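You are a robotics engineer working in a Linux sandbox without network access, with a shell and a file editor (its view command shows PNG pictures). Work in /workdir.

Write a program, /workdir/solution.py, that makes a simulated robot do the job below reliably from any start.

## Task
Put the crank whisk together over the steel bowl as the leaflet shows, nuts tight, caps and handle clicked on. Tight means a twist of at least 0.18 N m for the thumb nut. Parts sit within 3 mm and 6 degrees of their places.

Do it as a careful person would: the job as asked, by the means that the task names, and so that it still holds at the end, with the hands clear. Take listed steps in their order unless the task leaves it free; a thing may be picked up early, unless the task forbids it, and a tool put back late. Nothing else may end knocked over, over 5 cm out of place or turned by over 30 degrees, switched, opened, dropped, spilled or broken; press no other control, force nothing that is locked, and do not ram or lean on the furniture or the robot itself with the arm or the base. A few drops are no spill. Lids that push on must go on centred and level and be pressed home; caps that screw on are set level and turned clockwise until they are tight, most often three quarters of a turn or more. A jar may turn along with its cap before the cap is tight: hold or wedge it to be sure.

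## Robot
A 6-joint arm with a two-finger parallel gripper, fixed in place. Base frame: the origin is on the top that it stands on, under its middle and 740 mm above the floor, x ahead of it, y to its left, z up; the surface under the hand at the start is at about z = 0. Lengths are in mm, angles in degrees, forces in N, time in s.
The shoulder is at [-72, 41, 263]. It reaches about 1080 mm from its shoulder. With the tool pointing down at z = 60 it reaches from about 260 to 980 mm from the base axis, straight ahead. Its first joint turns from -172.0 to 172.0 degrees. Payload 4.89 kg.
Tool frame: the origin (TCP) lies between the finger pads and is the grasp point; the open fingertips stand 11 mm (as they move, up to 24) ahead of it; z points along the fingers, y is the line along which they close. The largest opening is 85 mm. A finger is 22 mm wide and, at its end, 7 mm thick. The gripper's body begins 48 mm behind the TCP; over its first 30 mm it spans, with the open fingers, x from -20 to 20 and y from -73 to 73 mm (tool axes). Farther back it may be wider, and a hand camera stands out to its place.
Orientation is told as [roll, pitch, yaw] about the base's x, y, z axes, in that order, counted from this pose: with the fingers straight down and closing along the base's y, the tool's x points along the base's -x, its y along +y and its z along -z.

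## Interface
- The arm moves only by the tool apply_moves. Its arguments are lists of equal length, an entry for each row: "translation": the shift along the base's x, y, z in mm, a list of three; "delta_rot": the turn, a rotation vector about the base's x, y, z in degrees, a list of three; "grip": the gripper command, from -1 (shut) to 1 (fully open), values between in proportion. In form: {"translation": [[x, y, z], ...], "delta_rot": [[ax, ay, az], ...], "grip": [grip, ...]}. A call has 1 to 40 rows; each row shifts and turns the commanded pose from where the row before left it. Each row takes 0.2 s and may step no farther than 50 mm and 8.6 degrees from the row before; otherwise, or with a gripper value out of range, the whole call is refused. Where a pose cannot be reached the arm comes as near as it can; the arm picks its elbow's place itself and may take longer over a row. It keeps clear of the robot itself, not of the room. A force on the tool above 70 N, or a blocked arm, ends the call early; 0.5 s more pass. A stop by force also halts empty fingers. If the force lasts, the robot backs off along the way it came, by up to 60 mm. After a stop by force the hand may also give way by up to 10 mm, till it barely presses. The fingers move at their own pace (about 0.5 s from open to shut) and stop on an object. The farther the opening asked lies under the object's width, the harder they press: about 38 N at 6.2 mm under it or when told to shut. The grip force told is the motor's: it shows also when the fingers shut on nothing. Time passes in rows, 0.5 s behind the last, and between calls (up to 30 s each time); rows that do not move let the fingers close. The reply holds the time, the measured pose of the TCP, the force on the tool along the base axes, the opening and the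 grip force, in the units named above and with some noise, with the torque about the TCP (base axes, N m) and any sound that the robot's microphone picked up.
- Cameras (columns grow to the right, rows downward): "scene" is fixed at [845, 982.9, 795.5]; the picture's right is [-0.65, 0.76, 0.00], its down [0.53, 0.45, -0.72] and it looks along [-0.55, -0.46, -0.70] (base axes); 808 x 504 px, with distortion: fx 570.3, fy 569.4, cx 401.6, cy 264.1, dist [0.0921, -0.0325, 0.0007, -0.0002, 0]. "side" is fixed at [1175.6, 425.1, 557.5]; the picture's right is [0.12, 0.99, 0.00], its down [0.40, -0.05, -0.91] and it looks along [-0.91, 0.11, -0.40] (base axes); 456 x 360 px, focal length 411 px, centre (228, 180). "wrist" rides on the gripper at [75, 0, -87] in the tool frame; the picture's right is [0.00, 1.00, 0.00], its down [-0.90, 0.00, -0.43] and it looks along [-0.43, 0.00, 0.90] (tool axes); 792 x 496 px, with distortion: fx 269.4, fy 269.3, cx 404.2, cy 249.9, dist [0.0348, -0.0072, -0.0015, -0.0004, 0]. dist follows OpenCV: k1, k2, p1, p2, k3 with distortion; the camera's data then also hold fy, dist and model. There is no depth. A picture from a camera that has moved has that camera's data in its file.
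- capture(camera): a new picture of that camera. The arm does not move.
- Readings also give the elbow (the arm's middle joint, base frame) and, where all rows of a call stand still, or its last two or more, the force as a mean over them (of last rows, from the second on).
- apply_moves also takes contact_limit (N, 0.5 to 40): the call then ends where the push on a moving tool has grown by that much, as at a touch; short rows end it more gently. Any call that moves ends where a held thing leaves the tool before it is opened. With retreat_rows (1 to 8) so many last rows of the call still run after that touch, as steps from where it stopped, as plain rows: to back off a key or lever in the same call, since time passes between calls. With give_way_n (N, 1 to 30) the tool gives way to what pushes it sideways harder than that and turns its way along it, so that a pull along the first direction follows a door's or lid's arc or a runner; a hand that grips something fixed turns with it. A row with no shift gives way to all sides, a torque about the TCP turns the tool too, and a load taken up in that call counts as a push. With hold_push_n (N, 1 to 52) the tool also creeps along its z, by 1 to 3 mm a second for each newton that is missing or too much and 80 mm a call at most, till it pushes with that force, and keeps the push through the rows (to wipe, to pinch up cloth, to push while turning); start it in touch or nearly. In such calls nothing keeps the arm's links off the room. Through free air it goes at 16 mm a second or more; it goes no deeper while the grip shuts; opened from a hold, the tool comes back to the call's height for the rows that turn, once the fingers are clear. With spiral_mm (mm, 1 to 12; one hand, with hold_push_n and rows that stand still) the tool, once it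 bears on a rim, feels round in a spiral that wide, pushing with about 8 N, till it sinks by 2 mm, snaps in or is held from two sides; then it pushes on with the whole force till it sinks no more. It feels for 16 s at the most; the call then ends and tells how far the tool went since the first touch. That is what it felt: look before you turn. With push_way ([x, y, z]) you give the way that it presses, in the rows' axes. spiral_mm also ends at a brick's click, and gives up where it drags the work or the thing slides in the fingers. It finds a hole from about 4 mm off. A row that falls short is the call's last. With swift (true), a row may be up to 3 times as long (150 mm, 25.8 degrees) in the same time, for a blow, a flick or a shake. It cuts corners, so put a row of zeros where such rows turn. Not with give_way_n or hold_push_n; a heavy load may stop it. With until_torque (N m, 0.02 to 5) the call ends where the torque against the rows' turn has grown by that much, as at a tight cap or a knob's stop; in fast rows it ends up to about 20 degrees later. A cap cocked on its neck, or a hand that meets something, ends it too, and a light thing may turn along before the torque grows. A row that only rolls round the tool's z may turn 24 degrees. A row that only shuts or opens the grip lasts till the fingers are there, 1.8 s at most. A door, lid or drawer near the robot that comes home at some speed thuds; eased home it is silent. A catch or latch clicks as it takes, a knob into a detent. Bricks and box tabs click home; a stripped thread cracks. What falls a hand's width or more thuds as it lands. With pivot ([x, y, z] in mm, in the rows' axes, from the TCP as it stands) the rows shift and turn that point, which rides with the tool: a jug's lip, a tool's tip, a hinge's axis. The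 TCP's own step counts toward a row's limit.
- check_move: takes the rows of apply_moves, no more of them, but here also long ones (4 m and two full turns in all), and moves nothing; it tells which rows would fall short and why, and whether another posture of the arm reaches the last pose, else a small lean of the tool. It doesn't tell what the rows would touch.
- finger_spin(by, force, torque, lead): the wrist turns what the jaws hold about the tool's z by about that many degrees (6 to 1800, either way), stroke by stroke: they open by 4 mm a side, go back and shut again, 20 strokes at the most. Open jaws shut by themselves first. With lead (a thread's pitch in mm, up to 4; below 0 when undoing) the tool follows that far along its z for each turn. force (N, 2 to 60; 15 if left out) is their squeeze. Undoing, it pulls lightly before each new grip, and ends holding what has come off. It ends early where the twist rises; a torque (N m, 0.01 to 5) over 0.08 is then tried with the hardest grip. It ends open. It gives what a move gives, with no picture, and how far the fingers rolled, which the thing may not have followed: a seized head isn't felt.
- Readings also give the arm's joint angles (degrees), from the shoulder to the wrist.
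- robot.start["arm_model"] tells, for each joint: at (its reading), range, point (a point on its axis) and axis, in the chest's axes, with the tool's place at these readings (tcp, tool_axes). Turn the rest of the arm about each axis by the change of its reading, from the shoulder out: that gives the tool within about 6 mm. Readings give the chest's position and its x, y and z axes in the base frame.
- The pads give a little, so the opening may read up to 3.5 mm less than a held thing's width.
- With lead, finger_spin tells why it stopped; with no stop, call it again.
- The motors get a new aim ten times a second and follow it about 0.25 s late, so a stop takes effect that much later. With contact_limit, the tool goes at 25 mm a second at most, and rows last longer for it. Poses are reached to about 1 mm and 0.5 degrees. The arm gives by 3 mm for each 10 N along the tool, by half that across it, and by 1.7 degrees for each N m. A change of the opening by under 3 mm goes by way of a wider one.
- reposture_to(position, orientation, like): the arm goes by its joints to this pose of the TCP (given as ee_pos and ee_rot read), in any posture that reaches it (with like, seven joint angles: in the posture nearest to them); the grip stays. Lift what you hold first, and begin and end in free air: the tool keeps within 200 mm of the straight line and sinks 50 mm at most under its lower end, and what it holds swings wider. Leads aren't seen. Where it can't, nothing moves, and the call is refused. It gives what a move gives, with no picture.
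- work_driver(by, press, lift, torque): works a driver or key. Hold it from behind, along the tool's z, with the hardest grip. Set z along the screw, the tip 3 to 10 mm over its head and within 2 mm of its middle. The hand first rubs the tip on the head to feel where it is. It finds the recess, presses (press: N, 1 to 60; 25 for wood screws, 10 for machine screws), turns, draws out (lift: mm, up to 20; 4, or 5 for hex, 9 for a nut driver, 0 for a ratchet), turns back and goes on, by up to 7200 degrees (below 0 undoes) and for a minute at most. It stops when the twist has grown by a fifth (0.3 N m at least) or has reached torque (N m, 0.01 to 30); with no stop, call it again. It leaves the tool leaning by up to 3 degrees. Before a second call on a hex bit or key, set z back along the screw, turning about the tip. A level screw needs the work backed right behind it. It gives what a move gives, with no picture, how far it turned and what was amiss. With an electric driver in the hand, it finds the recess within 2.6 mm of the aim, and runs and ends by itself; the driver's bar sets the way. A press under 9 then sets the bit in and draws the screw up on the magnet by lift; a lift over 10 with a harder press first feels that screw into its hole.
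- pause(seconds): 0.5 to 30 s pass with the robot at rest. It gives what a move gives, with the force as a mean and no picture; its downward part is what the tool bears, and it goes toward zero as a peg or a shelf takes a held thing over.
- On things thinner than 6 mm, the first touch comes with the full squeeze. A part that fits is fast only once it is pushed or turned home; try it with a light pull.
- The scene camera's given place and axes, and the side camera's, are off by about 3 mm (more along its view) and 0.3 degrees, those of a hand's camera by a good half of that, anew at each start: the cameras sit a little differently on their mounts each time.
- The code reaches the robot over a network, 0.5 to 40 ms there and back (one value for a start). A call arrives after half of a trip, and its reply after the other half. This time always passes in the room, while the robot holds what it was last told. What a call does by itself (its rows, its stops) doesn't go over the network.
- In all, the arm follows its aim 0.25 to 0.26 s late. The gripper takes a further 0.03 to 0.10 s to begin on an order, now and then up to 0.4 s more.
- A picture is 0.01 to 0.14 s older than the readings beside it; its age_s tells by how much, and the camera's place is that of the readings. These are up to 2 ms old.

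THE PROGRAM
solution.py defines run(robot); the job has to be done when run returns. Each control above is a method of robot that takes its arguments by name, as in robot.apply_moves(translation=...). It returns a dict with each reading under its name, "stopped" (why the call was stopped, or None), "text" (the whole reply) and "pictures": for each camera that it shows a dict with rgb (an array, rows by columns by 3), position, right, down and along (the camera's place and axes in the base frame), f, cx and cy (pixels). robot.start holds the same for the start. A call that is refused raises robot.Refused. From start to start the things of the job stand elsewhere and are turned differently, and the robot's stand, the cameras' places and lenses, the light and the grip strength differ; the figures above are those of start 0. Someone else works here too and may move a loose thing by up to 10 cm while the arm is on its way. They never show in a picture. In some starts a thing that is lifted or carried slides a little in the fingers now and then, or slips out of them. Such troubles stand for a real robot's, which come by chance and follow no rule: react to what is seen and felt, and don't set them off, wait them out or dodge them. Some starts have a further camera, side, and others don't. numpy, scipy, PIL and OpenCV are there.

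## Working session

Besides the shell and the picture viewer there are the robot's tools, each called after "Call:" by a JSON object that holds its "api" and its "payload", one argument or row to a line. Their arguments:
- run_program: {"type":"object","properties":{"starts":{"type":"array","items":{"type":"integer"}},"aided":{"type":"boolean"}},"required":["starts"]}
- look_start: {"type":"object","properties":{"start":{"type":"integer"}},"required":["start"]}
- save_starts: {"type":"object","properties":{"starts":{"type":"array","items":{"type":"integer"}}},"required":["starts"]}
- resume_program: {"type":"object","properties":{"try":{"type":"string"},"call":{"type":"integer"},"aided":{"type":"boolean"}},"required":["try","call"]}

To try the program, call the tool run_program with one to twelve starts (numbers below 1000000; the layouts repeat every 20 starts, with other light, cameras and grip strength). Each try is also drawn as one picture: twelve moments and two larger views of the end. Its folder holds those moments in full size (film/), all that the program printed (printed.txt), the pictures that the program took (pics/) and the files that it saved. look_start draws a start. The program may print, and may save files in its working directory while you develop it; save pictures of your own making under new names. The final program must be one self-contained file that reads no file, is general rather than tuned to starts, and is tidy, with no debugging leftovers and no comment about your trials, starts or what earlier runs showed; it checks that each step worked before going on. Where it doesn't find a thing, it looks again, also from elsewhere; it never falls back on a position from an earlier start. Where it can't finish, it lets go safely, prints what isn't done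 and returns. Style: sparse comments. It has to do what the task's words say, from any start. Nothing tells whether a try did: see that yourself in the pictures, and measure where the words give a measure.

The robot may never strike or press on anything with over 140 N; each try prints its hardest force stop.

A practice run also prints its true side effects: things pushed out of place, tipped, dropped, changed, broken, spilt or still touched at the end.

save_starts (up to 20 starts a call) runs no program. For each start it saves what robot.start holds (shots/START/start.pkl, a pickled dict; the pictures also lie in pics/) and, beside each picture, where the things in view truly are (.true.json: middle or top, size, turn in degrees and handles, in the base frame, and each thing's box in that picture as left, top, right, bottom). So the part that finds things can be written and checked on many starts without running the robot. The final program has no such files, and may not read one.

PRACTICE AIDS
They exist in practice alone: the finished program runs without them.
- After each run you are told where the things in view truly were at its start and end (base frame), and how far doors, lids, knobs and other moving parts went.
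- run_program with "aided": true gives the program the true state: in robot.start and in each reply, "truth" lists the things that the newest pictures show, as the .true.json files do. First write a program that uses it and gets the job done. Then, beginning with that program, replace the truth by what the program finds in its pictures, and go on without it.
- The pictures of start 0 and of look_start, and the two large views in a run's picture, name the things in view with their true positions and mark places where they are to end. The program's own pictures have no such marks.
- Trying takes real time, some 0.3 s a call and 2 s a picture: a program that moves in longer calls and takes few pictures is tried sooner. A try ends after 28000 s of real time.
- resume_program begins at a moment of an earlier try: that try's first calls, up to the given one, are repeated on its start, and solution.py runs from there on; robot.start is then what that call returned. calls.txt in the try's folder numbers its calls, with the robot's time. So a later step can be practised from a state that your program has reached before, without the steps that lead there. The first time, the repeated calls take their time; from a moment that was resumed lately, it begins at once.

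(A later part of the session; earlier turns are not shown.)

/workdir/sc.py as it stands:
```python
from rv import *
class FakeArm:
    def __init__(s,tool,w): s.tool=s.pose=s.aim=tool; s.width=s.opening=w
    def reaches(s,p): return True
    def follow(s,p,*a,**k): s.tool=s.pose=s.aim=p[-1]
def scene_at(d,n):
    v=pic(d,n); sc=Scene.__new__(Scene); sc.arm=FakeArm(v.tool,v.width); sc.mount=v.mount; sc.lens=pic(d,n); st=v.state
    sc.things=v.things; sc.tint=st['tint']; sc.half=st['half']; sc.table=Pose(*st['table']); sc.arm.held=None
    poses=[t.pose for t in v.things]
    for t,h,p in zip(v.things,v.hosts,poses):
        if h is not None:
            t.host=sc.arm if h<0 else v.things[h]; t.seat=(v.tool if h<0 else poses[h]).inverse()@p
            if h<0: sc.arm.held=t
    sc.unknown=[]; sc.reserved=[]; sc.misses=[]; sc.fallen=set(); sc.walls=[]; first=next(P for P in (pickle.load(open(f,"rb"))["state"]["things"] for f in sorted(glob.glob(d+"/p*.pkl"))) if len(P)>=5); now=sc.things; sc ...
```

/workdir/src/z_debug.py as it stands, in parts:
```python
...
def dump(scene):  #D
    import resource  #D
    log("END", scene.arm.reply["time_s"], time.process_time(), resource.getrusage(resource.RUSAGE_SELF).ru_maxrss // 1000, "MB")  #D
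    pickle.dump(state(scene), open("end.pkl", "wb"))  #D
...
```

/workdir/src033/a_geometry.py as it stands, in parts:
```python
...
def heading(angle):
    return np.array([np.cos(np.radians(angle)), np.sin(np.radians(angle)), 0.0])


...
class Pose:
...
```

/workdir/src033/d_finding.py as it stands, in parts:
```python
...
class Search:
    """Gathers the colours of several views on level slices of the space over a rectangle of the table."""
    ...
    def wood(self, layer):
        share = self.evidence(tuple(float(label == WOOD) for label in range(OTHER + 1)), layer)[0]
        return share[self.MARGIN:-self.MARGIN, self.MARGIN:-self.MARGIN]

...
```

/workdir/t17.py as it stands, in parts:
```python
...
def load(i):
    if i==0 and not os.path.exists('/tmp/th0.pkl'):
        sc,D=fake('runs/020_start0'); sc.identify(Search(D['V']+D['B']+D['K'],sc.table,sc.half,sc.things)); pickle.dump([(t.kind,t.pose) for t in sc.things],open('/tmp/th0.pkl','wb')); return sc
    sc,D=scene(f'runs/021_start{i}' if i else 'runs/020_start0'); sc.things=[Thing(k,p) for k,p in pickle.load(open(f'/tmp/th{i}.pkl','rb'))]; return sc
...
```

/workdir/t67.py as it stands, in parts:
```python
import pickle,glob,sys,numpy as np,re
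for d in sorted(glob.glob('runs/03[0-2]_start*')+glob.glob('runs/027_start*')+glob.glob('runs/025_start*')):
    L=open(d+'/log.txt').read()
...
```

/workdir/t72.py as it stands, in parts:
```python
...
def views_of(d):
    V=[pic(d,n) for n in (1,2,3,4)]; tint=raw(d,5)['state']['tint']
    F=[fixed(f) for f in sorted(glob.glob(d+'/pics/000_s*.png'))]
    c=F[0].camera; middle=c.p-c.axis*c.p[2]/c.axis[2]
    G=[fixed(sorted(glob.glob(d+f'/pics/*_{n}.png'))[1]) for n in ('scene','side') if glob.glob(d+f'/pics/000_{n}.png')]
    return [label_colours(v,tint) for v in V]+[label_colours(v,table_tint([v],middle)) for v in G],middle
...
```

```bash
cd /workdir; cat src/h_plans.py; cat t72.py; cat ed.py; cat tr.py; cat lg.sh
```

```text
# ---------------------------------------------------------------- choosing grasps

HOVER, POISE, MAKESHIFT = 65.0, 24.0, 12.0
# A grip gives the tool in the part's axes; one that costs MAKESHIFT or more is only good for moving the part aside.
Grip = collections.namedtuple("Grip", "tool width opening cost")
Plan = collections.namedtuple("Plan", "thing grip spin back lift cost")
LEANS = (0, 8, -8, 15, -15, 22, -22, 30, -30, 45, -45)


def grips_at(tool, width, cost):
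    """A wide grip, and one for tight places."""
    return [Grip(tool, width, width + 18, cost), Grip(tool, width, width + 10, cost + 2)]


def pinch(width, floor, lean, yaw=0.0, centre=ZERO, cost=0.0):
    """Grips with the pads' lowest corner at the height floor of the part."""
    tool, sine = tool_pose(ZERO, yaw, lean), np.sin(np.radians(lean))
    tips = centre + (floor + 11 * abs(sine)) * Z + 12 * sine * heading(yaw)
    return grips_at(tool.shifted(tips - tip_ahead(width) * tool.axis), width, cost + abs(lean) / 12 + (lean > 0) * lean / 60)


def rolled(grip, roll):
    """The same grip from a hand that leans sideways."""
    tips = Pose(grip.tool.out(tip_ahead(grip.width) * Z))
    tool = tips @ Pose(ZERO, turn(roll * heading(bearing(grip.tool.R[:, 1]) + 90))) @ tips.inverse() @ grip.tool
    lowest = tool.out(hand_skin(round(grip.opening))[0])[:, 2].min()
    return grip._replace(tool=tool.shifted(max(1.5 - lowest, 0) * Z), cost=grip.cost + MAKESHIFT + abs(roll) / 4)


def small_grips(width, floor, top_width, top_floor):
    plain = [grip for lean in LEANS for grip in pinch(width, floor, lean)]
    high = [grip for lean in LEANS for grip in pinch(top_width, top_floor, lean, cost=MAKESHIFT)]
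    return plain + high + [rolled(grip, roll) for grip in plain + high if grip.opening < grip.width + 11 for roll in (-20, -10, 10, 20)]


def whisk_grips():
    def across(z, lean, width, beyond, cost):
        tool = tool_pose(z * Z, 0, lean)
        return grips_at(tool.shifted((beyond - tip_ahead(width)) * tool.axis), width, MAKESHIFT + cost + abs(abs(lean) - 90) / 20)

    slants = (0, 15, -15, 30, -30, 45, -45, 60, -60, 75, -75, 90, 110, 130)
    return ([grip for lean in slants for grip in pinch(9, 5.5 + max(lean - 90, 0) * 0.45, lean, cost=-abs(lean) / 20)]
            + [grip for lean in slants[:9] for grip in pinch(7, 17, lean, cost=6)]
            + [grip for lean in (45, 60, 75, 90, 105, 120, 135) for side in (-1, 1) for grip in across(-31, side * lean, 7, 9, 0)]
            + [grip for lean in range(-120, 121, 15) for grip in across(1, lean, 50, 8, 3)]
            + [grip for lean in (45, 60, 75, 90, 105, 120, 135) for side in (-1, 1) for grip in across(-79, side * lean, 33, 8, 8)])


def rim_grip(lean, side):
    tool = Pose([98.5, 0, 103], turn(12 * Y) @ tool_pose(ZERO, 90 * side, lean).R)
    return Grip(tool, 2, 38, abs(lean) / 8)


def all_grips(kind):
    if kind == "ring":
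        return [grip for lean in LEANS for yaw in (90, -90) for grip in pinch(12, 6, lean, yaw, 50 * X)]
    if kind == "bowl":
        return [rim_grip(lean, side) for lean in LEANS[:9] for side in (-1, 1)]
    if kind == "bridge":
        holes = [tool_pose(27 * Z, yaw) for yaw in (90, -90)]
        return ([Grip(tool, 41.5, 62, 0) for tool in holes]
                + [grip for lean in LEANS[:9] for yaw in range(0, 360, 45)
                   for grip in pinch(8, 30, lean, yaw, cost=5 if yaw % 180 == 90 else MAKESHIFT)])
    if kind == "crank":
        return ([grip for lean in LEANS for yaw in (0, 180) for grip in pinch(21.5, 16, lean, yaw)]
                + [grip for lean in LEANS for yaw in (45, 135, 225, 315) for grip in pinch(55, 2.5, lean, yaw, cost=MAKESHIFT)]
                + [grip for lean in LEANS for yaw in range(0, 360, 30) for grip in pinch(6, 48, lean, yaw, CRANK_ARM * X, 2 * MAKESHIFT)])
    if kind == "funnel":
        return [grip for lean in LEANS for grip in pinch(58, 48, lean)]
    if kind == "whisk":
        return whisk_grips()
    return small_grips(*{"spacer": (22, 19, 22, 29), "nut": (28, 4.5, 28, 9), "gear": (27, 2.5, 18, 11), "cap": (16, 2.5, 16, 6),
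                         "handle": (22.5, 14, 23, 23), "blue cap": (21, 2.5, 21, 7)}[kind])


GIRTHS = {"spacer": [(22, 24)], "nut": [(28, 14)], "gear": [(27, 5), (18, 14)], "cap": [(16, 11)], "handle": [(23, 22)], "blue cap": [(21, 12)],
          "funnel": [(58, 57), (21, 12)], "crank": [(55, 5), (21.5, 23)]}
LENGTHS = {"spacer": 40, "nut": 16, "gear": 18, "cap": 14, "handle": 38, "blue cap": 17, "funnel": 63, "crank": 48}


def symmetries(kind):
    return [Pose()] if kind in ("bridge", "crank") else spins(10)


def workable(kind, grips):
    """The grips in which the hand keeps off the part itself, the best first."""
    own = Obstacles(SHAPES[kind].solids)

    def clear(grip):
        fingers, hand = (grip.tool.out(points) for points in hand_skin(round(grip.opening)))
        return kind in HOLLOW or min(own.gap(fingers), own.gap(hand)) > 0.3

    return sorted(filter(clear, grips), key=lambda grip: grip.cost)


@functools.lru_cache(maxsize=None)
def upright_grips(kind):
    return workable(kind, all_grips(kind))


def tipped(thing):
    return thing.kind in TILTS and thing.pose.tilt > 30


def grips_of(thing):
    """A part that has tipped over is taken aslant, so that it can be turned up again."""
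    if not tipped(thing):
        return upright_grips(thing.kind)
    level, length, grips = thing.skin[:, 2].min(), LENGTHS[thing.kind], []
    holds = [(width, z, 0, 2 * rank + MAKESHIFT * (thing.kind != "funnel")) for rank, (width, z) in enumerate(GIRTHS[thing.kind])]
    if thing.pose.tilt < 140:
        holds.append((length, length / 2, 90, 1.5 * MAKESHIFT))
    for width, z, across, cost in holds:
        centre = thing.pose.out(z * Z)
        for yaw, lean in itertools.product((across, across + 180), (0, 15, -15, 30, -30, 38, -38, 45, -45, 55, -55, -70)):
            grips += pinch(width, max(level + 1.5, centre[2] - 9), lean, bearing(thing.pose.axis) + yaw, flat(centre), cost)
    return workable(thing.kind, [grip._replace(tool=thing.pose.inverse() @ grip.tool) for grip in grips])


def easiest_way_in(clearance, tool, thing=None):
    """The strain of the best straight way for the open hand to a pose at a thing, and where that way begins."""
    if clearance.strain([tool]) == np.inf:
        return np.inf, HOVER * Z
    y = tool.R[:, 1]
    ways = [-tool.axis, unit(Z - y[2] * y)]
    if thing is not None and thing.kind not in HOLLOW:
        own = Obstacles(thing.solids)
        ways += [way for way in (turn(angle * y) @ ways[1] for angle in (25, -25, 50, -50, 75, -75))]
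        ways = ways[:1] + [way for way in ways[1:] if all(own.gap(tool.shifted(step * way).out(points)) > 0.3 for step in (6, 15, 30)
                                                          for points in (clearance.fingers, clearance.hand))]
    best = np.inf, HOVER * ways[0]
    for cost, way in [(0.3 * rank, HOVER * way) for rank, way in enumerate(ways)] + [(2, 0.6 * HOVER * ways[0])]:
        if best[0] > cost + 1:
            strain = cost + clearance.strain([tool.shifted(share * way) for share in (1, 0.6, 0.3, 0.1, 0)])
            best = min(best, (strain, way), key=lambda item: item[0])
    return best


class Lifts:
    """Ways to take a thing out from among its neighbours without catching them, each a list of shifts."""
    ASIDE = [[reach * heading(angle) + up * Z, reach * heading(angle) + 70 * Z]
             for reach, up in ((14, 12), (25, 4), (45, 4), (80, 4)) for angle in range(0, 360, 30)]

    def __init__(self, thing, others):
        self.points = thing.skin
        hangs = thing.pose.p[2] > 80 and thing.pose.tilt < 9
        rise = (125 if hangs else 70) if thing.kind == "whisk" else 70 if hangs else 40
        self.ways = [[rise * Z]] + ([] if hangs else self.ASIDE)
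        others = [other for other in others if not hangs and not (thing.kind in HOLLOW and other.kind in ("ring", "stand"))]
        self.around = Obstacles([solid for other in others for solid in other.solids if Obstacles([solid]).gap(self.points) > -9])
        self.least, self.verdicts = min(self.around.gap(self.points), 1.5) - 1.2, {}

    def __iter__(self):
        for index, shifts in enumerate(self.ways):
            if index not in self.verdicts:
                steps = np.vstack([np.linspace(a, b, int(norm(b - a) / 4) + 2)[1:] for a, b in zip([ZERO, *shifts], shifts)])
                self.verdicts[index] = all(self.around.gap(self.points + step) > self.least for step in steps)
            if self.verdicts[index]:
                yield shifts


def passing(tool, shifts):
    return [tool.shifted(a + share * (b - a)) for a, b in zip([ZERO, *shifts], shifts) for share in (0.25, 0.5, 0.75, 1)]


def ranked(clearance, poses, grasp, slant=0.0):
    """The poses of a part at which the hand has room for this grasp, each with its strain, the easiest first."""
    found = []
    for pose in poses:
        tool = pose @ grasp
        strain = clearance.strain([tool]) if tool.axis[2] < -0.05 else np.inf
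        if strain < np.inf:
            found.append((strain + abs(posture(tool)[5]) / 300 + slant * abs(tool.R[2, 1]), pose))
    return sorted(found, key=lambda item: item[0])


def placings(scene, thing, grasp, opening, seats, entry, turning, most):
    """The poses of the part at which it can be set down and let go, each with its strain, the easiest first."""
    clearance, found = Clearance(scene.solids(thing), opening), []
    for strain, pose in ranked(clearance, [seat @ spin for seat in seats for spin in symmetries(thing.kind)], grasp, 3):
        tool = pose @ grasp
        strain += clearance.strain([tool.shifted(rise * Z) for rise in (entry + POISE + 5, entry / 2 + 10, 8)])
        if strain < np.inf and turning:
            strain += clearance.strain([pose @ upright(ZERO, angle) @ grasp for angle in np.linspace(-turning, turning, 7)])
        if strain < np.inf:
            strain += easiest_way_in(clearance, tool)[0]
        if strain < np.inf:
            found.append((strain / 2, pose))
        if len(found) == most:
            break
    return sorted(found, key=lambda item: item[0])


def choose(scene, thing, grips, seats, entry=0.0, turning=0.0, barred=(), without=()):
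    """The best way to take a thing with one of the grips so that it can be set on one of the seats, or None."""
    others = [other for other in scene.things if other not in (thing, *without)]
    solids, cover, ways_up, best = scene.solids(thing, *without), scene.cover(thing, *without), Lifts(thing, others), None
    for grip in grips:
        if not any(ways_up) or best and grip.cost + 1.5 >= best.cost:
            break
        opened, shut, takes = Clearance(solids, grip.opening), Clearance(solids, grip.width), []
        for strain, pose in ranked(opened, [thing.pose @ spin for spin in symmetries(thing.kind)], grip.tool, 3 * (thing.kind != "bowl")):
            tool = pose @ grip.tool
            if any(alike(tool, other) for other in barred):
                continue
            way_in, back = easiest_way_in(opened, tool, thing)
            lift = way_in < np.inf and next((shifts for shifts in ways_up if shut.strain(passing(tool, shifts)) < np.inf), None)
            if lift:
                blind = hidden_by(cover, thing.pose.out(LOOKS[thing.kind].inner), (tool.shifted(back) @ scene.mount).p).mean()
                takes.append((grip.cost + 0.7 * (strain + way_in) + 3 * blind + len(lift) - 1, thing.pose.inverse() @ pose, back, lift))
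            if len(takes) == 4:
                break
        if takes:
            cost, spin, back, lift = min(takes, key=lambda take: take[0])
            if not best or cost < best.cost:
                places = placings(scene, thing, grip.tool, grip.width + 10, seats, entry, turning, 2)
                if places:
                    best = cheapest([best, Plan(thing, grip, spin, back, lift, cost + 0.5 * places[0][0])])
    return best


def cheapest(plans):
    return min(filter(None, plans), key=lambda plan: plan.cost, default=None)


def alike(a, b):
    return norm(a.p - b.p) < 25 and norm(turn_vector(a.R @ b.R.T)) < 20


def righted(kind, tilt):
    """The tilt at which to set a part down: one that has tipped over is turned up by a quarter turn."""
    return LYING if kind == "whisk" else tilt - 90 if tilt > 110 else 0


def free_spots(scene, thing, tilt, roll):
    """Poses on bare table, in easy reach, for setting a part down."""
    solids, lying = scene.solids(thing), 10 < tilt < 170
    taken, clearance = Obstacles([MOUNT_PLATE, *solids, *scene.reserved]), Clearance(solids, 45)
    points = scene.table.out(sheet_of(*[(90 - half, half - 90) for half in scene.half], 15, 35))
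    radius, trip = norm(flat(points - SHOULDER)), norm(flat(points - thing.pose.p))
    worth = np.minimum(taken.distances(points).min(0), 130) - 0.5 * np.maximum(np.abs(radius - 580) - 130, 0) - 0.03 * trip - 999 * (trip < 50)
    yaws = (90, 150, 30) if lying else range(0, 360, 45) if thing.kind in ("crank", "bridge") else [0]
    spots = []
    for _ in range(8):
        best = flat(points[worth.argmax()])
        worth[norm(flat(points) - best) < 90] = -np.inf
        spots += [resting(thing.kind, tilt, bearing(SHOULDER - best) + yaw, roll).shifted(best + 10 * thing.fell * Z) for yaw in yaws]
    gaps = {spot: taken.gap(spot.out(skin_of(thing.kind))) for spot in spots}

    def tightness(spot):
        return max(30 - gaps[spot], 0) / 10 + (max(strain_to_right(clearance, spot), 0.8) if lying else 0)

    return sorted((spot for spot in spots if gaps[spot] > 8), key=tightness)[:2 * len(yaws)]


def strain_to_right(clearance, pose):
    """How tight it is for the hand to take a lying part aslant from the side of its top."""
    tools = [tool_pose(flat(pose.p) + 30 * Z, bearing(pose.axis) + yaw, lean) for yaw, lean in ((0, -45), (180, 45))]
    return min(clearance.strain([tool.shifted(-HOVER * tool.axis), tool]) for tool in tools)


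def hold_on(scene, thing, last):
    """A grip, in the room's axes, on a part that is built in: the last one if the hand still has room for it."""
    clearance = Clearance(scene.solids(thing), last.opening)

    def strain(grip):
        return clearance.strain([grip.tool.shifted(-50 * grip.tool.axis), grip.tool])

    others = [grip._replace(tool=thing.pose @ spin @ grip.tool) for grip in upright_grips(thing.kind)[:6] for spin in symmetries(thing.kind)]
    return last if strain(last) < 3 else min(last, *others, key=strain)


def nut_room(scene, stand_pose):
    """How much room the arm has for turning the nuts of a stand at this pose."""
    clearance = Clearance(scene.walls, 42)
    return min(max(min(clearance.gap(tool_pose(stand_pose.out([side * POST, 0, z]), yaw + swing)) for z in (173, 218) for swing in (-90, 0, 90))
                   for yaw in range(0, 360, 45)) for side in (-1, 1))


def way_to_drag(scene, stand):
    """If the stand's nuts cannot be turned: a grip on a stud, a pose to pull it to, and the parts in the way."""
    def merit(pose):
        room = nut_room(scene, pose)
        return min(room, 20) - 25 * (room < 2)

    if nut_room(scene, stand.pose) > 4:
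        return None
    least, best = merit(stand.pose), None
    fixed, clearance = Obstacles([MOUNT_PLATE, *scene.walls]), Clearance(scene.solids(stand), 26)
    for side, angle, reach in itertools.product((-1, 1), range(-90, 91, 30), (25, 42, 60, 75, 90, 105)):
        lead, trail = stand.pose.out(side * np.array([POST * X + reach * heading(angle), -POST * X]))
        goal = upright(lead - POST * unit(lead - trail), bearing(side * (lead - trail)))
        swept = np.vstack([pose.out(skin_of("stand")) for pose in line(stand.pose, goal)])
        if abs(wrap(goal.yaw - stand.pose.yaw)) > 22 or fixed.gap(swept) < 4:
            continue
        met = [thing for thing in scene.things if thing is not stand and Obstacles(thing.solids).gap(swept) < 4]
        gain = merit(goal) - reach / 15 - abs(angle) / 45 - sum(5 if thing.kind in JOINTS else np.inf for thing in met)
        for lean, yaw in itertools.product((0, 15, -15, 30, -30), (90, -90, 70, -70, 110, -110)) if gain > least else ():
            grip = pinch(8, 118, lean, angle + yaw, side * POST * X, abs(abs(yaw) - 90) / 8)[0]
            ends = [pose @ grip.tool for pose in (stand.pose, goal)]
            worth = gain - grip.cost - clearance.strain([ends[0].shifted(-50 * ends[0].axis), *ends, ends[1].shifted(-50 * ends[1].axis)])
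            if worth > least:
                least, best = worth, (grip._replace(tool=ends[0]), goal, met)
    return best
from tv import *
from PIL import Image
def fixed(f):
    j=json.load(open(f[:-4]+'.json')); j['rgb']=np.array(Image.open(f).convert('RGB')); return View(j)
def views_of(d):
    V=[pic(d,n) for n in (1,2,3,4)]; tint=raw(d,5)['state']['tint']
    F=[fixed(f) for f in sorted(glob.glob(d+'/pics/000_s*.png'))]
    c=F[0].camera; middle=c.p-c.axis*c.p[2]/c.axis[2]
    G=[fixed(sorted(glob.glob(d+f'/pics/*_{n}.png'))[1]) for n in ('scene','side') if glob.glob(d+f'/pics/000_{n}.png')]
    return [label_colours(v,tint) for v in V]+[label_colours(v,table_tint([v],middle)) for v in G],middle
if __name__=='__main__':
    ims=[]
    for d in ('033_start53','032_start9','030_start39','033_start55','030_start20','033_start51'):
        V,m=views_of('runs/'+d); S=Search(V,Pose(m),(950,950)); w=S.wood(0)
        im=cv2.cvtColor((w*255).astype(np.uint8),cv2.COLOR_GRAY2BGR); im[w>0.55]=(0,200,255)
        T,h=S.table(); c=S.frame.into(T.out([[x*h[0],y*h[1],0] for x,y in ((1,1),(1,-1),(-1,-1),(-1,1))]))[:,:2]/3
        cv2.polylines(im,[c.round().astype(np.int32)],True,(0,0,255),1); ims.append(cv2.resize(im[::-1],None,fx=.7,fy=.7,interpolation=cv2.INTER_AREA))
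    sheet(ims,3)
def sub(f,a,b,n=1):
    s=open('/workdir/src/'+f).read(); assert s.count(a)==n,(f,a,s.count(a)); open('/workdir/src/'+f,'w').write(s.replace(a,b))
import sys,re,glob
# tr.py START [n]: attempts that ended in trouble, and the one after
d=sorted(glob.glob(f'/workdir/runs/{sys.argv[1]}*' if '_' in sys.argv[1] else f'/workdir/runs/*_start{sys.argv[1]}'))[-1]
txt=open(d+'/log.txt').read()
blocks=re.split(r'\n(?===)',txt); show=set()
for i,b in enumerate(blocks):
    if 'TROUBLE' in b: show|={i,i+1}
for i in sorted(show):
    if i<len(blocks):
        L=[l.strip()[:120] for l in blocks[i].splitlines() if 'candidate' not in l and not l.startswith('   whisk')]
        s='|'.join(L); s=re.sub(r'(pic \d+\|)(?:pic \d+\|)*(pic \d+)',r'\1\2',s); s=re.sub(r'-0\.0\b','0',s); s=re.sub(r'\b0\.0\b','0',s); s=re.sub(r'\.00\b','',s)
        s=re.sub(r'stopped in row \d+: ','',s).replace('it sank and bears again, or is held from two sides','SANK').replace('the force on the tool changed by as much as was asked','TOUCH')
        if 'TROUBLE' not in s and len(sys.argv)<3: s=s[:s.find('|held')] if '|held' in s else s
        print(s)
#!/bin/bash
# lg.sh START [from-regex] [lines]
d=$(ls -d runs/*_start$1 2>/dev/null | tail -1); [[ $1 == *_* ]] && d=runs/$1
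grep -v "candidate\|   seen" $d/log.txt | sed 's/stopped in row [0-9]*: //; s/it sank and bears again, or is held from two sides/SANK/' | cut -c1-130 | awk -v r="${2:-.}" '$0~r{f=1} f' | head -${3:-60} | tr '\n' '|' | sed 's/| */|/g; s/|==/\n==/g; s/-0\.0\b/0/g; s/\b0\.0\b/0/g; s/\.00\b//g'; echo
```

```bash
cd /workdir; cat > t73.py <<'E'
from t72 import *
import pickle,os
out={}
for d in sorted(glob.glob('runs/025_start*')+glob.glob('runs/03[0-3]_start*')):
    try:
        V,m=views_of(d); S=Search(V,Pose(m),(950,950)); w=S.wood(0)
        out[d]=((w*255).astype(np.uint8),S.frame.p,S.frame.R)
    except Exception as e: print(d,'ERR',repr(e)[:80])
pickle.dump(out,open('woods.pkl','wb')); print(len(out))
E
time python3 t73.py; python3 t72.py
```

```text
48
real	0m42.383s
user	0m41.950s
sys	0m0.956s
```

View /workdir/v/a.png

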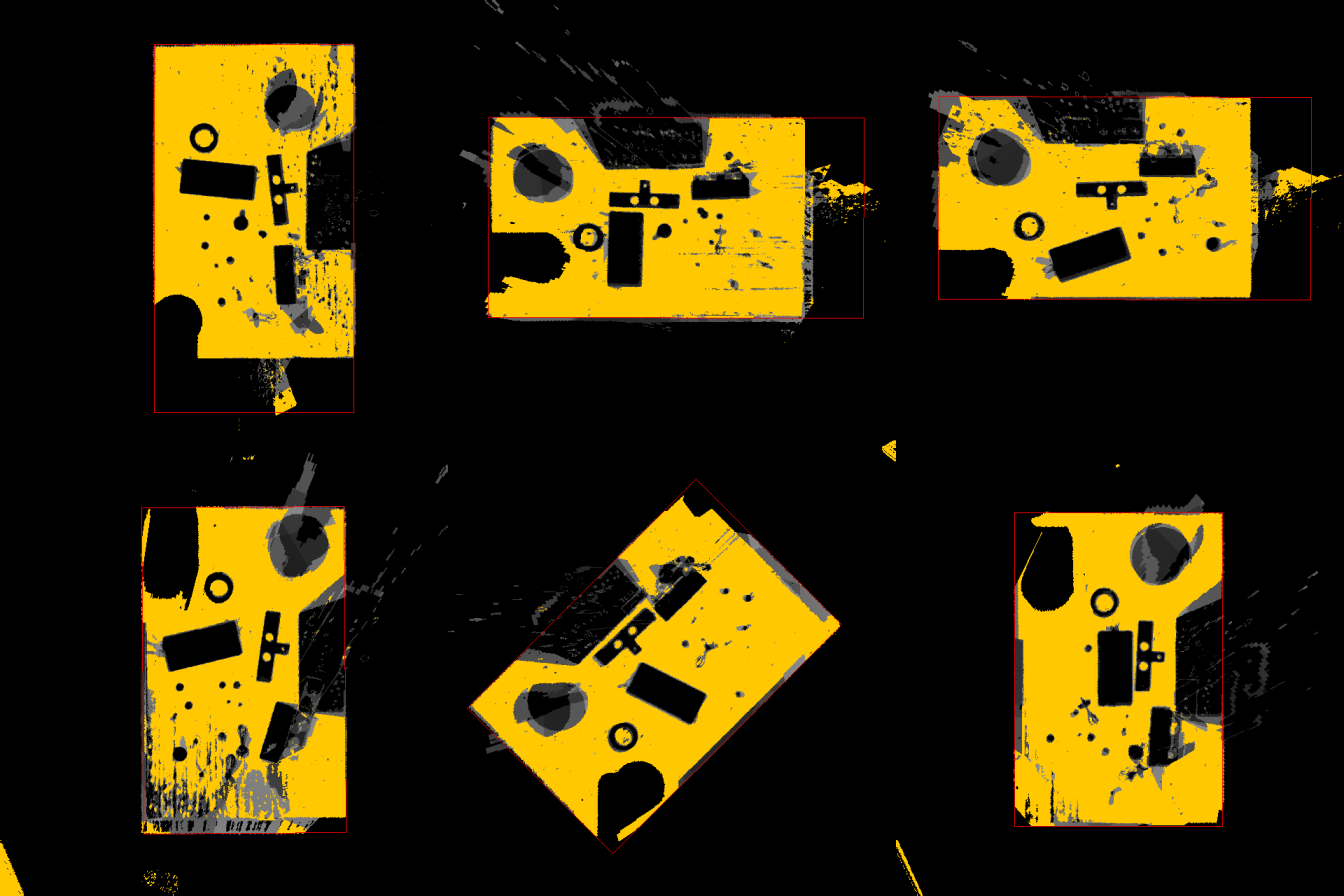

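```bash
cd /workdir; cat > t74.py <<'E'
from tv import *
import pickle
W=pickle.load(open('woods.pkl','rb'))
def old(w):
    mask = cv2.morphologyEx((w > 0.55).astype(np.uint8), cv2.MORPH_OPEN, np.ones((9, 9)))
    _, patches, stats, _ = cv2.connectedComponentsWithStats(cv2.dilate(mask, np.ones((51, 51))))
    cells = np.argwhere(mask & (patches == 1 + stats[1:, cv2.CC_STAT_AREA].argmax()))[:, ::-1]
    return cells
def new(w):
    cells=old(w)
    angle=cv2.minAreaRect(np.float32(cells))[2]
    for way in (heading(angle)[:2], heading(angle+90)[:2]):
        counts, edges = np.histogram(np.argwhere(w > 0.55)[:, ::-1] @ way, 200, (-900, 900))
        broad = np.flatnonzero(counts > 0.22 * counts.max())
        cells = cells[(cells @ way > edges[broad[0]-1]) & (cells @ way < edges[broad[-1] + 2])]
    return cells
for d,(w,p,R) in W.items():
    w=w/255
    a=cv2.minAreaRect(np.float32(old(w)*3)); b=cv2.minAreaRect(np.float32(new(w)*3))
    print(d[5:], np.round(sorted(a[1])), np.round(sorted(b[1])), round(a[2],1), round(b[2],1))
E
python3 t74.py
```

```text
025_start0 [ 877. 1352.] [ 877. 1352.] 45.1 45.1
025_start1 [ 876. 1338.] [ 876. 1338.] 90.0 90.0
025_start10 [ 867. 1356.] [ 867. 1347.] 90.0 90.0
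025_start11 [ 876. 1356.] [ 876. 1356.] 0.0 0.0
025_start13 [ 861. 1341.] [ 861. 1341.] 90.0 90.0
025_start16 [ 862. 1348.] [ 862. 1348.] 45.3 45.3
025_start17 [ 863. 1331.] [ 863. 1331.] 0.4 0.4
025_start18 [ 862. 1340.] [ 862. 1340.] 0.2 0.2
025_start2 [ 868. 1353.] [ 868. 1353.] 45.0 45.0
025_start7 [ 868. 1355.] [ 868. 1355.] 45.2 45.2
030_start20 [ 885. 1387.] [ 885. 1370.] 45.0 45.0
030_start24 [ 868. 1364.] [ 868. 1360.] 45.9 45.9
030_start27 [ 880. 1336.] [ 880. 1336.] 45.0 45.0
030_start30 [ 869. 1336.] [ 869. 1221.] 0.1 0.1
030_start31 [ 862. 1347.] [ 862. 1347.] 0.6 0.6
030_start32 [ 871. 1354.] [ 871. 1354.] 0.2 0.2
030_start34 [ 852. 1338.] [ 852. 1338.] 0.0 0.0
030_start35 [ 861. 1351.] [ 861. 1351.] 0.3 0.3
030_start36 [ 882. 1358.] [ 882. 1358.] 46.2 46.2
030_start39 [ 869. 1596.] [ 869. 1366.] 89.7 89.7
031_start40 [ 895. 1345.] [ 895. 1345.] 44.9 44.9
031_start41 [ 861. 1344.] [ 861. 1344.] -0.0 -0.0
031_start42 [ 868. 1347.] [ 868. 1347.] 45.0 45.0
031_start43 [ 865. 1377.] [ 865. 1377.] 45.0 45.0
031_start44 [ 886. 1345.] [ 886. 1345.] 44.9 44.9
031_start45 [ 865. 1354.] [ 865. 1354.] 45.3 45.3
031_start46 [ 887. 1362.] [ 887. 1362.] 44.9 44.9
031_start47 [ 874. 1349.] [ 874. 1349.] 45.0 45.0
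031_start48 [ 867. 1326.] [ 867. 1326.] 90.0 90.0
031_start49 [ 852. 1349.] [ 852. 1349.] 0.5 0.5
032_start1 [ 873. 1338.] [ 873. 1338.] 90.0 90.0
032_start2 [ 868. 1351.] [ 868. 1351.] 45.0 45.0
032_start3 [ 882. 1382.] [ 882. 1367.] 45.5 45.5
032_start4 [ 887. 1355.] [ 887. 1355.] 45.2 45.2
032_start5 [ 862. 1341.] [ 862. 1341.] 44.6 44.6
032_start6 [ 863. 1339.] [ 863. 1339.] 45.0 45.0
032_start7 [ 868. 1352.] [ 868. 1352.] 45.1 45.1
032_start9 [ 858. 1610.] [ 858. 1355.] 89.8 89.8
033_start50 [ 871. 1343.] [ 871. 1343.] 89.7 89.7
033_start51 [ 891. 1344.] [ 891. 1344.] 90.0 90.0
033_start52 [ 894. 1338.] [ 894. 1338.] 90.0 90.0
033_start53 [ 855. 1578.] [ 855. 1344.] 90.0 90.0
033_start54 [ 847. 1332.] [ 847. 1332.] 0.7 0.7
033_start55 [ 867. 1401.] [ 867. 1362.] 0.4 0.4
033_start56 [ 867. 1353.] [ 867. 1353.] 45.1 45.1
033_start57 [ 866. 1331.] [ 866. 1331.] 0.3 0.3
033_start58 [ 879. 1341.] [ 879. 1341.] 90.0 90.0
033_start59 [ 865. 1337.] [ 865. 1337.] 0.4 0.4
```

```bash
cd /workdir; cat >> t74.py <<'E'
print()
for thr,frac in ((0.3,0.22),(0.3,0.28),(0.4,0.2)):
  def new(w):
    cells=old(w)
    angle=cv2.minAreaRect(np.float32(cells))[2]
    for way in (heading(angle)[:2], heading(angle+90)[:2]):
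        counts, edges = np.histogram(np.argwhere(w > thr)[:, ::-1] @ way, 200, (-900, 900))
        broad = np.flatnonzero(counts > frac * counts.max())
        cells = cells[(cells @ way > edges[broad[0]-1]) & (cells @ way < edges[broad[-1] + 2])]
    return cells
  r=np.array([sorted(cv2.minAreaRect(np.float32(new(w/255)*3))[1]) for w,p,R in W.values()])
  print(thr,frac,r.min(0),r.max(0),np.sort(r[:,1])[[0,1,2,-3,-2,-1]])
w=W['runs/030_start30'][0]; im=cv2.cvtColor(w,cv2.COLOR_GRAY2BGR); im[w>140]=(0,200,255); cv2.imwrite('v/a.png',im[::-1])
E
python3 t74.py | tail -3
```

```text
0.3 0.22 [ 846.89 1326.  ] [ 894.94 1400.59] [1326.   1326.99 1331.37 1382.48 1387.34 1400.59]
0.3 0.28 [ 846.89 1274.95] [ 894.   1400.59] [1274.95 1326.   1331.37 1382.48 1387.34 1400.59]
0.4 0.2 [ 846.89 1326.  ] [ 894.94 1400.59] [1326.   1326.99 1331.37 1382.48 1387.34 1400.59]
```

View /workdir/v/a.png

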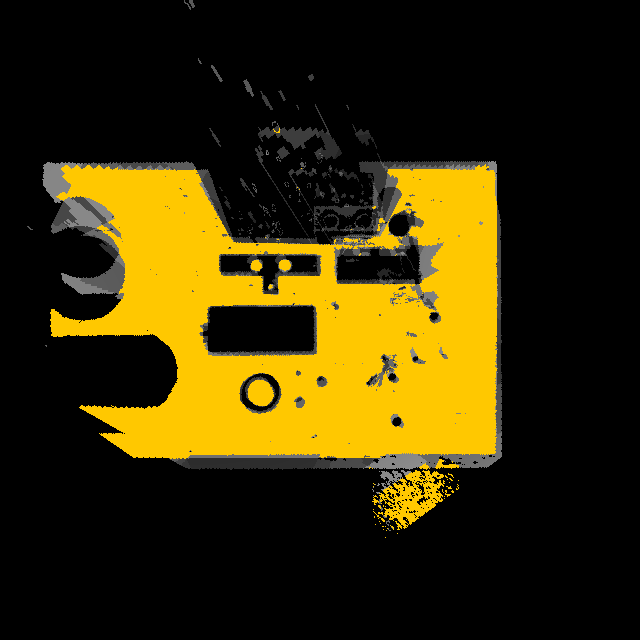

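```bash
cd /workdir; cat src/e_arm.py; python3 tr.py 033_start53 | cut -c1-1500 | head -8
```

```text
# ---------------------------------------------------------------- the arm

SHOULDER = np.array([60.0, 0.0, 263.0])
UPPER_ARM, FOREARM, WRIST_ASIDE, WRIST_AHEAD, HAND_LENGTH = 425.0, 392.0, 134.0, 100.0, 242.0
JOINT_RANGE = np.array([[-168, 168], [-90, 110], [12, 161], [-60, 268], [18, 162], [-171, 171]])
MOUNT_PLATE = box((-115, 160), (-215, 135), (0, 100))
BASE_COLUMN = rod(78, 100, 335, SHOULDER[0])
POLE = rod(29, 100, 1200, -85, -170)
ELBOW_LID = 38 * circle(6)


def leeway(q):
    return np.minimum(q - JOINT_RANGE[:, 0], JOINT_RANGE[:, 1] - q).min()


def posture(tool, slack=0.0):
    """The joint angles for a pose of the tool, elbow up, or None if it is out of range."""
    wrist = tool.p - HAND_LENGTH * tool.axis - SHOULDER
    if np.hypot(*wrist[:2]) < WRIST_ASIDE + 15:
        return None
    swing = bearing(wrist) - np.degrees(np.arcsin(WRIST_ASIDE / np.hypot(*wrist[:2])))
    out, left = heading(swing), heading(swing + 90)
    ahead = unit(cross(tool.axis, left))
    x, z = (wrist - WRIST_AHEAD * ahead) @ np.c_[out, Z]
    bend = np.arccos(np.clip((x * x + z * z - UPPER_ARM ** 2 - FOREARM ** 2) / (2 * UPPER_ARM * FOREARM), -1, 1))
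    lift = np.arctan2(x, z) - np.arctan2(FOREARM * np.sin(bend), UPPER_ARM + FOREARM * np.cos(bend))
    q = np.degrees([np.radians(swing), lift, bend, lift + bend - np.arctan2(-ahead[2], ahead @ out), np.arccos(tool.axis @ left),
                    np.arctan2(tool.R[:, 0] @ cross(ahead, tool.axis), -tool.R[:, 0] @ ahead)])
    return q if leeway(q) >= -slack else None


def skeleton(q):
    """The tool's pose at these joint angles, and balls (x, y, z, radius) along the upper arm, forearm and wrist."""
    out, left = heading(q[0]), heading(q[0] + 90)
    pitch = q[1] + q[2] - q[3]
    upper, fore, ahead, down = (out * np.sin(a) + Z * np.cos(a) for a in np.radians([q[1], q[1] + q[2], pitch + 90, pitch + 180]))
    elbow = SHOULDER + UPPER_ARM * upper
    end = elbow + FOREARM * fore
    wrist = end + WRIST_ASIDE * left + WRIST_AHEAD * ahead
    axis = left * np.cos(np.radians(q[4])) + down * np.sin(np.radians(q[4]))
    x = turn(q[5] * axis) @ -ahead

    def balls(a, b, count, radius):
        return np.append(a, radius) + np.outer(np.arange(count) / (count - 1), np.append(b - a, 0))

    lid = np.c_[elbow + 187 * left + ELBOW_LID @ [out, Z, left], np.full(len(ELBOW_LID), 22)]
    return (Pose(wrist + HAND_LENGTH * axis, np.c_[x, cross(axis, x), axis]),
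            np.vstack([balls(SHOULDER + 138 * left, elbow + 138 * left, 9, 58), lid]), balls(elbow + 7 * left, end + 7 * left, 10, 50),
            np.vstack([balls(end - 10 * left, end + WRIST_ASIDE * left, 4, 50), balls(wrist - 115 * ahead, wrist, 4, 48),
                       balls(wrist - 20 * axis, wrist + 90 * axis, 4, 46)]))


def line(a, b, gap=15.0):
    count = int(max(norm(b.p - a.p) / gap, norm(turn_vector(b.R @ a.R.T)) / 8)) + 1
    return [a.toward(b, (i + 1) / count) for i in range(count)]


class Arm:
    """Turns poses into rows and keeps track of the commanded pose."""

    def __init__(self, robot):
        self.robot, self.reply = robot, robot.start
        self.aim, self.opening, self.heard, self.held, self.lost = self.tool, self.width, "", None, None

    @property
    def tool(self):
        return Pose(self.reply["ee_pos"], Rotation.from_euler("xyz", self.reply["ee_rot"], degrees=True).as_matrix() @ DOWN)

    pose = tool

    @property
    def width(self):
        return float(np.clip(self.reply["grip_width"], 0, 85))

    def rows(self, poses):
        """The rows through these poses, rounded as the robot takes them, and where they end."""
        shifts, turns, at = [], [], self.aim
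        for pose in poses:
            shifts.append((pose.p - at.p).round(1))
            turns.append(turn_vector(pose.R @ at.R.T).round(2))
            at = at.nudged(np.r_[shifts[-1], turns[-1]])
        grip = float(np.clip(self.opening / 42.5 - 1, -1, 1))
        return dict(translation=np.array(shifts).tolist(), delta_rot=np.array(turns).tolist(), grip=[grip] * len(poses)), at

    def take(self, reply, aim=None):
        self.reply = reply
        self.heard += reply["text"]
        note(reply)  #D
        self.aim = self.tool if aim is None or reply["stopped"] or norm(aim.p - self.tool.p) > 12 else aim
        if self.held is not None and (self.width < 0.6 or "left the tool" in (reply["stopped"] or "")):
            self.lost = self.let_go(None)
            raise Trouble(f"the {self.lost.kind} slipped out of the fingers")
        return reply

    def let_go(self, host):
        thing, self.held = self.held, None
        thing.hand_over(host)
        return thing

    def send(self, poses, **options):
        rows, end = self.rows(poses)
        return self.take(self.robot.apply_moves(**rows, **options), None if "hold_push_n" in options else end)

    def reaches(self, poses):
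        picks = np.unique(np.linspace(0, len(poses) - 1, 40).round().astype(int))
        try:
            verdict = self.robot.check_move(**self.rows([poses[i] for i in picks])[0])
            if verdict.get("would fall short"): log("   short:", verdict["text"][:200])  #D
            return not verdict.get("would fall short")
        except self.robot.Refused:
            return True

    def follow(self, poses, step, **options):
        """Goes through the poses, easing in and out, at step mm a row (one number, or one for each pose)."""
        steps, poses = np.broadcast_to(step, len(poses)), [self.aim, *poses]
        marks = np.cumsum([0] + [max(norm(b.p - a.p) / step, norm(turn_vector(b.R @ a.R.T)) / np.clip(step / 3, 2, 8), 1e-6)
                                 for a, b, step in zip(poses, poses[1:], steps)])
        ramp = 2 if steps.max() > 6 else 0
        count = int(np.ceil(marks[-1])) + ramp
        pace = np.minimum(np.minimum(np.arange(count) + 0.5, count - np.arange(count) - 0.5) / max(ramp, 0.5), 1)
        places = np.minimum(np.interp(np.cumsum(pace) / pace.sum() * marks[-1], marks, np.arange(len(poses))), len(poses) - 1.000001)
        rows = [poses[int(place)].toward(poses[int(place) + 1], place % 1) for place in places]
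        for first in range(0, count, 40):
            batch = rows[first:first + 40]
            stopped = self.send(batch, **options)["stopped"]
            if stopped or norm(self.tool.p - batch[-1].p) > 12 or angle_between(self.tool.axis, batch[-1].axis) > 3:
                raise Trouble(f"the arm stopped on its way ({stopped or 'it fell short'})")

    def feel(self, goal, limit, step=4.0):
        """Goes straight to a pose unless something is in the way; tells whether it got there."""
        return not self.send(line(self.aim, goal, step)[:40], contact_limit=limit)["stopped"] and norm(self.tool.p - goal.p) < 5

    def settle(self, goal, within=0.5):
        """Corrects the pose till the measured one is over the goal, or the tool bears on something."""
        for attempt in range(10):
            error = self.tool.p - goal.p
            there = norm(error[:2]) < within and abs(error[2]) < 2 * within + 0.3 and norm(turn_vector(self.tool.R @ goal.R.T)) < 0.4
            if there or norm(np.array(self.reply["force"])) > 7:
                return
            drift = self.tool.p - self.aim.p
            self.aim = Pose(self.aim.p + np.where(np.abs(drift) > 1.3, 0.8, 0.35) * drift, self.tool.R)
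            if not self.feel(goal.shifted(0.2 * heading(137 * attempt)), 10, 3):
                return

    def grip(self, opening):
        self.opening = opening
        return self.send([self.aim])

    def press(self, force, rows=5, **options):
        return self.send([self.aim] * rows, hold_push_n=force, push_way=[0, 0, -1], **options)

    def ease(self):
        """Takes the push off the tool."""
        self.follow([self.aim.shifted(0.2 * np.clip(self.reply["force"][2], 0.5, 30) * Z)], 2)
        self.aim = self.tool
== whisk 0 818.50 96.90|plan whisk 85 90 7 25 16.60 ([-7.0 -12.1 12.0] [-7.0 -12.1 70.0])|pic 72|confirm [600.5 270.6 24.6] [-0.6 -0.6 0] 0.64|width 8.90 7|pic 73|held [-2.9 0 -0.3] 0.47|way 2.06|pic 74|in hand 0.76 0.44|! call 205 None heard: thud, thud|pic 75|confirm [531.1 -205.1 24.6] [0 0 0] 0.18|pic 76|pic 78|gone ()|TROUBLE it is not where it was
== whisk 1 870 116.38|pic 79|pic 82|gone ()|pic 83|pic 90|plan whisk 129 90 50 68 23.32 ([0 25.0 4.0] [0 25.0 70.0])|pic 91|confirm [479.1 307.1 22.0] [0 0 0] 0|width 9.90 50|TROUBLE the grasp missed
== whisk 2 1003.30 197.17|pic 92|pic 94|gone ()|pic 95|pic 98|gone ((funnel 0))|pic 99|pic 110|gone ()|pic 111|pic 118|STOPPED Traceback (most recent call last):|File "solution.py", line 2221, in run|job.assemble()|~~~~~~~~~~~~^^|File "solution.py", line 1780, in assemble|whisks = [self.install("whisk", bridge, Pose([side * SPINDLE, 0, 12])) for side in (-1, 1)]|~~~~~~~~~~~~^^^^^^^^^^^^^^^^^^^^^^^^^^^^^^^^^^^^^^^^^^^^^^^^|File "solution.py", line 1804, in install|thing = self.fetch(kind, host.pose @ seat)|File "solution.py", line 1897, in fetch|plan, direct = self.next_move(self.scene.loose(kind), goal, moved)|~~~~~~~~~~~~~~~~^^^^^^|File "solution.py", line 1436, in loose|raise Missing(f"the {kind} is not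 to be found")|<run_path>.Missing: the whisk is not to be found||END 1195.80 412.43 384 MB
```

```bash
cd /workdir; for s in 55 57 58 56; do echo "#### $s"; python3 tr.py 033_start$s | cut -c1-900; done
```

```text
#### 55
== whisk 0 926 149.78|pic 72|pic 74|measure bridge [-0.8 0.7 0] [0 0 -0.3] 0.85 3|plan whisk 85 75 9 27 7.66 ([0 0 70.0])|pic 75|confirm [313.0 -754.8 24.6] [0.1 -0.5 0] 0.66|width 8.80 9|pic 76|held [0.4 0 0.1] 0.46|pic 77|in hand -0.04 0.49|at [-0.7 -0.3 68.9] [0.4 0.6 -0.2]|at [-0.7 -0.2 36.5] [-0.8 -0.2 -0.8]|at [-1.2 -0.1 16.3] [-0.5 -0.5 -0.6]|at [-0.6 -0.2 5.7] [1.0 0 -0.9]|at [-0.7 0.2 -0.2] [-0.3 -0.1 0.4]|at [-0.8 0.2 -0.3] [-0.9 -0.5 4.3]|TROUBLE the arm stopped on its way (it fell short)
== whisk 1 988 155.67|TROUBLE the arm stopped on its way (it fell short)
== whisk 2 988.90 155.68|plan whisk 0.18 0 9 27 5.43 ([0 0 125.0])|way 2.11|pic 78|confirm [304.5 -287.0 144.8] [1.4 -0.7 0] 0.57|width 7.90 9|pic 79
#### 57
== spacer 0 329.90 78.88|plan spacer 0 30 22 40 5.55 ([0 0 40.0])|pic 48|confirm [929.9 368.4 0] [-0.1 -0.5 0] 0.87|width 21.70 22|pic 49|held [-0.2 0 -0.1] 0.61|! call 109 the held thing left the tool|TROUBLE the spacer slipped out of the fingers
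== spacer 1 357.40 86.32|pic 50|pic 52|gone ()|pic 53|pic 55|examine spacer [684.3 188.5 10.7] 90 0.80|plan crank 0 0 21.50 39.50 1.35 ([0 0 40.0])|pic 56|confirm [838.4 162.8 0] [-0.6 -0.2 0] 0.59|width 21.90 21.50|pic 57
== funnel 0 1254.50 180.36|plan funnel 0 0 58 76 1.23 ([0 0 70.0])|pic 119|confirm [822.0 412.3 84.0] [-0.8 0.2 0] 0.96|width 56.90 58|pic 120|held [-0.2 0 0] 0.78|! call 338 the held thing left the tool heard: thud|TROUBLE the funnel slipped out of the fingers
== funnel 1 1276.30 182.39|pic 121|pic 123|gone ()|pic 124|pic 126|examine funnel [935.5 336.3 63.0] 180 0.72|plan funnel 180 150 58 76 4.44 ([0 0 40.0])|pic 127|confirm [935.7 336.4 63.0] [0.2 0.1 0] 0.87|width 57.80 58|pic 128|held [-0.9 0 0.5] 0.92|pic 129|in hand 0.38 0.94|pic 130|pic 132|examine funnel [783.2 -73.1 63.0] 180 0.22|askew 179.22 [-0.7 -0.1 -0.5] 0.22|plan funnel 180 165 58 76 3.77 ([0 0 40.0])|pic 133|confirm [783.2 -73.1 63.0] [0 0 0] 0.19|pic 134|pic 136|gone ()|pic 137|pic 139|examine funnel [830.8 -60.9 14.9] 71 0.25|askew 73.98 [-0.4 1.2 3.1] 0.29|TROUBLE it is not where it was
== funnel 2 1412.40 247.73|plan funnel 71 71 58 76 1.17 ([0 0 40.0])|pic 140|confirm [830.8 -60.9 14.9] [0 0 0] 0.23|pic 141|pic 143|gone ()|pic 144|pic 146|examine funnel [827.2 -97.3 14.9] 71 0.22|askew 71.13 [-0.3 -0.2 -1.3] 0.21|TROUBLE it is not where it was
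== funnel 3 1442.50 257.84|plan funnel 71 71 58 76 1.16 ([0 0 40.0])|pic 147|confirm [823.7 -93.3 14.9] [-3.4 4.1 0] 0.36|pic 148|pic 150|gone ()|pic 151|pic 153|examine funnel [777.5 -72.2 63.0] 180 0.20|askew 178.16 [-0.6 0 -0.1] 0.22|TROUBLE it is not where it was
== funnel 4 1472.50 266.68|plan funnel 180 165 58 76 3.77 ([0 0 40.0])|pic 154|confirm [777.5 -72.2 63.0] [0 0 0] 0.12|pic 155|pic 157|gone ()|pic 158|pic 160|examine funnel [784.5 -76.4 63.0] 180 0.21|askew 179.59 [-0.2 0.3 0.3] 0.22|TROUBLE it is not where it was
== funnel 5 1517.60 292.58|plan funnel 180 165 58 76 3.77 ([0 0 40.0])|pic 161|confirm [784.5 -76.4 63.0] [0 0 0] 0.15|pic 162|pic 164|gone ()|pic 165|pic 167|examine funnel [820.1 -84.9 14.9] 71 0.20|askew 72.75 [-0.3 -1.5 2.6] 0.23|TROUBLE it is not where it was
== funnel 6 1568.10 322.54|plan funnel 71 71 58 76 1.11 ([0 0 40.0])|pic 168|confirm [821.1 -81.7 14.9] [1.1 3.1 0] 0.30|width 29 58|TROUBLE the grasp missed
== funnel 7 1585.80 323.32|TROUBLE the arm stopped on its way (it fell short)
== funnel 8 1588.20 323.32|pic 169|pic 171|gone ()|pic 172|pic 174|examine funnel [788.5 -58.9 14.9] 71 0.39|askew 68.17 [-3.2 2.5 -5.0] 0.70|plan funnel 68.17 68.17 58 76 1.47 ([0 0 40.0])|pic 175|confirm [783.7 -55.5 10.0] [-1.7 0.9 0] 0.88|width 56.10 58|pic 176
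#### 58
== bowl 0 207.20 61.58|plan bowl 0 12 2 38 1.17 ([0 0 40.0])|pic 34|confirm [71.4 501.1 0] [0.4 1.0 0] 0.85|width 4.10 2|pic 35|hangs 0.25 0.14 0.63|held [-4.6 0 0] 0.28|! call 56 the held thing left the tool|TROUBLE the bowl slipped out of the fingers
== bowl 1 230.10 64.83|pic 36|pic 38|gone ()|pic 39|pic 41|examine bowl [68.9 380.5 0] 0 0.59|askew 0.48 [0.2 -0.4 1.6] 0.73|plan bowl 0.48 12 2 38 1.25 ([0 0 40.0])|pic 42|confirm [69.1 380.1 1.6] [0 0 0] 0.08|pic 43|pic 45|gone ()|pic 46|pic 48|examine bowl [86.2 324.3 0] 0 0.72|askew 0.12 [0.2 0.1 1.0] 0.74|TROUBLE it is not where it was
== bowl 2 302 110.15|plan bowl 0 12 2 38 1.30 ([0 0 40.0])|pic 49|confirm [87.3 325.1 0] [1.1 0.7 0] 0.81|width 2.60 2|pic 50|hangs 0.40 0.54 0.65
== bridge 0 489.70 128.44|plan bridge 0 0 41.50 62 1.26 ([0 0 40.0])|pic 67|confirm [413.1 381.4 0] [0 0 0] 0.97|width 40.90 41.50|pic 68|held [-0.1 0 0] 0.90|pic 69|in hand -5.04 0.10|! call 141 TOUCH|at [1.4 0.1 38.8] [3.9 -1.5 4.0]|at [1.4 -0.2 38.8] [2.1 1.1 6.4]|pic 70|in hand 2.78 0.10|! call 145 TOUCH|at [-0.4 0 38.8] [0.5 -0.8 6.8]|pic 71|in hand 4.48 0.12|pic 72|in hand 4.67 0.04|! call 149 TOUCH|pic 73|confirm [29.1 449.6 0] [0 0 0] 0.09|pic 74|pic 76|gone ()|pic 77|pic 79|examine bridge [24.0 528.4 0] 0 0.94|askew 0.07 [0 0 0.1] 0.93|TROUBLE it is not where it was
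== bridge 1 566.50 173.32|pic 80|pic 83|measure stand [-0.2 -0.5 0] [0 0 0.1] 0.55 4|plan bridge 0 0 41.50 62 1.15 ([0 0 40.0])|pic 84|confirm [23.8 528.6 0] [-0.2 0.2 0] 0.96|width 41.10 41.50|pic 85
== handle 0 1389.70 225.97|pic 137|pic 139|measure crank [0 0 0] [0 0 1.7] 0.52 3|plan handle 0 0 22.50 40.50 1.23 ([0 0 40.0])|pic 140|confirm [705.9 266.8 0] [0 0 0] 0.13|pic 141|pic 143|gone ()|TROUBLE it is not where it was
== handle 1 1419.60 237.39|plan handle 0 0 22.50 40.50 1.23 ([0 0 40.0])|pic 144|confirm [731.4 244.3 0] [0 0 0] 0.18|pic 145|pic 147|gone ()|pic 148|pic 150|examine handle [709.3 262.6 10.7] 85 0.61|pic 151|pic 152|ends -34.69 0.62 1 5|TROUBLE it is not where it was
== handle 2 1460.90 249.80|plan handle 85 70 23 41 15.40 ([0 0 40.0])|pic 153|confirm [709.4 262.4 10.7] [0 -0.3 0] 0.55|width 24.50 23|pic 154
#### 56
== bowl 0 401 166.11|plan bowl 0 12 2 38 1.26 ([0 0 40.0])|pic 45|confirm [-432.6 331.8 0] [-0.1 2.4 0] 0.77|width 4.90 2|pic 46|hangs 0.40 0.42 0.72|held [-0.6 0 0] 0.32|pic 47|in hand -6.27 0.36|swung [-3.3 2.3 -4.3] 1.79 0.67|at [-0.1 0.9 9.4] [-2.9 1.5 0.8]|at [-0.1 1.2 7.9] [-3.3 1.1 2.9]|! call 100 SANK|felt [-1.3 2.6 6.2] [-1.0 0.1 0.4]|at [-2.4 2.8 4.2] [-4.2 2.2 2.9]|pic 48|share 1|pic 49|pic 51|measure bowl [-1.8 1.0 0] [0 0 177.7] 0.37 3|pic 52|pic 53|short: would fall short: row 13 (row 13: the arm would meet the robot's body; short by 3.0 mm and 5.0 degrees; no clear |pic 54|examine bowl [53.5 469.3 21.0] 4 0.59|askew 5.01 [1.5 0.7 0] 0.67|TROUBLE the bowl sits askew
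== bowl 1 463.30 189.18|pic 55|pic 58|measure stand [0.2 0.4 0] [0 0 0.1] 0.47 4|plan bowl 4 12 2 38 1.16 ([0 0 40.0])|way 0.86|pic 59|confirm [56.9 469.7 21.0] [3.4 0.4 0] 0.76|width 4 2|pic 60|hangs 4.30 3.91 0.79
```

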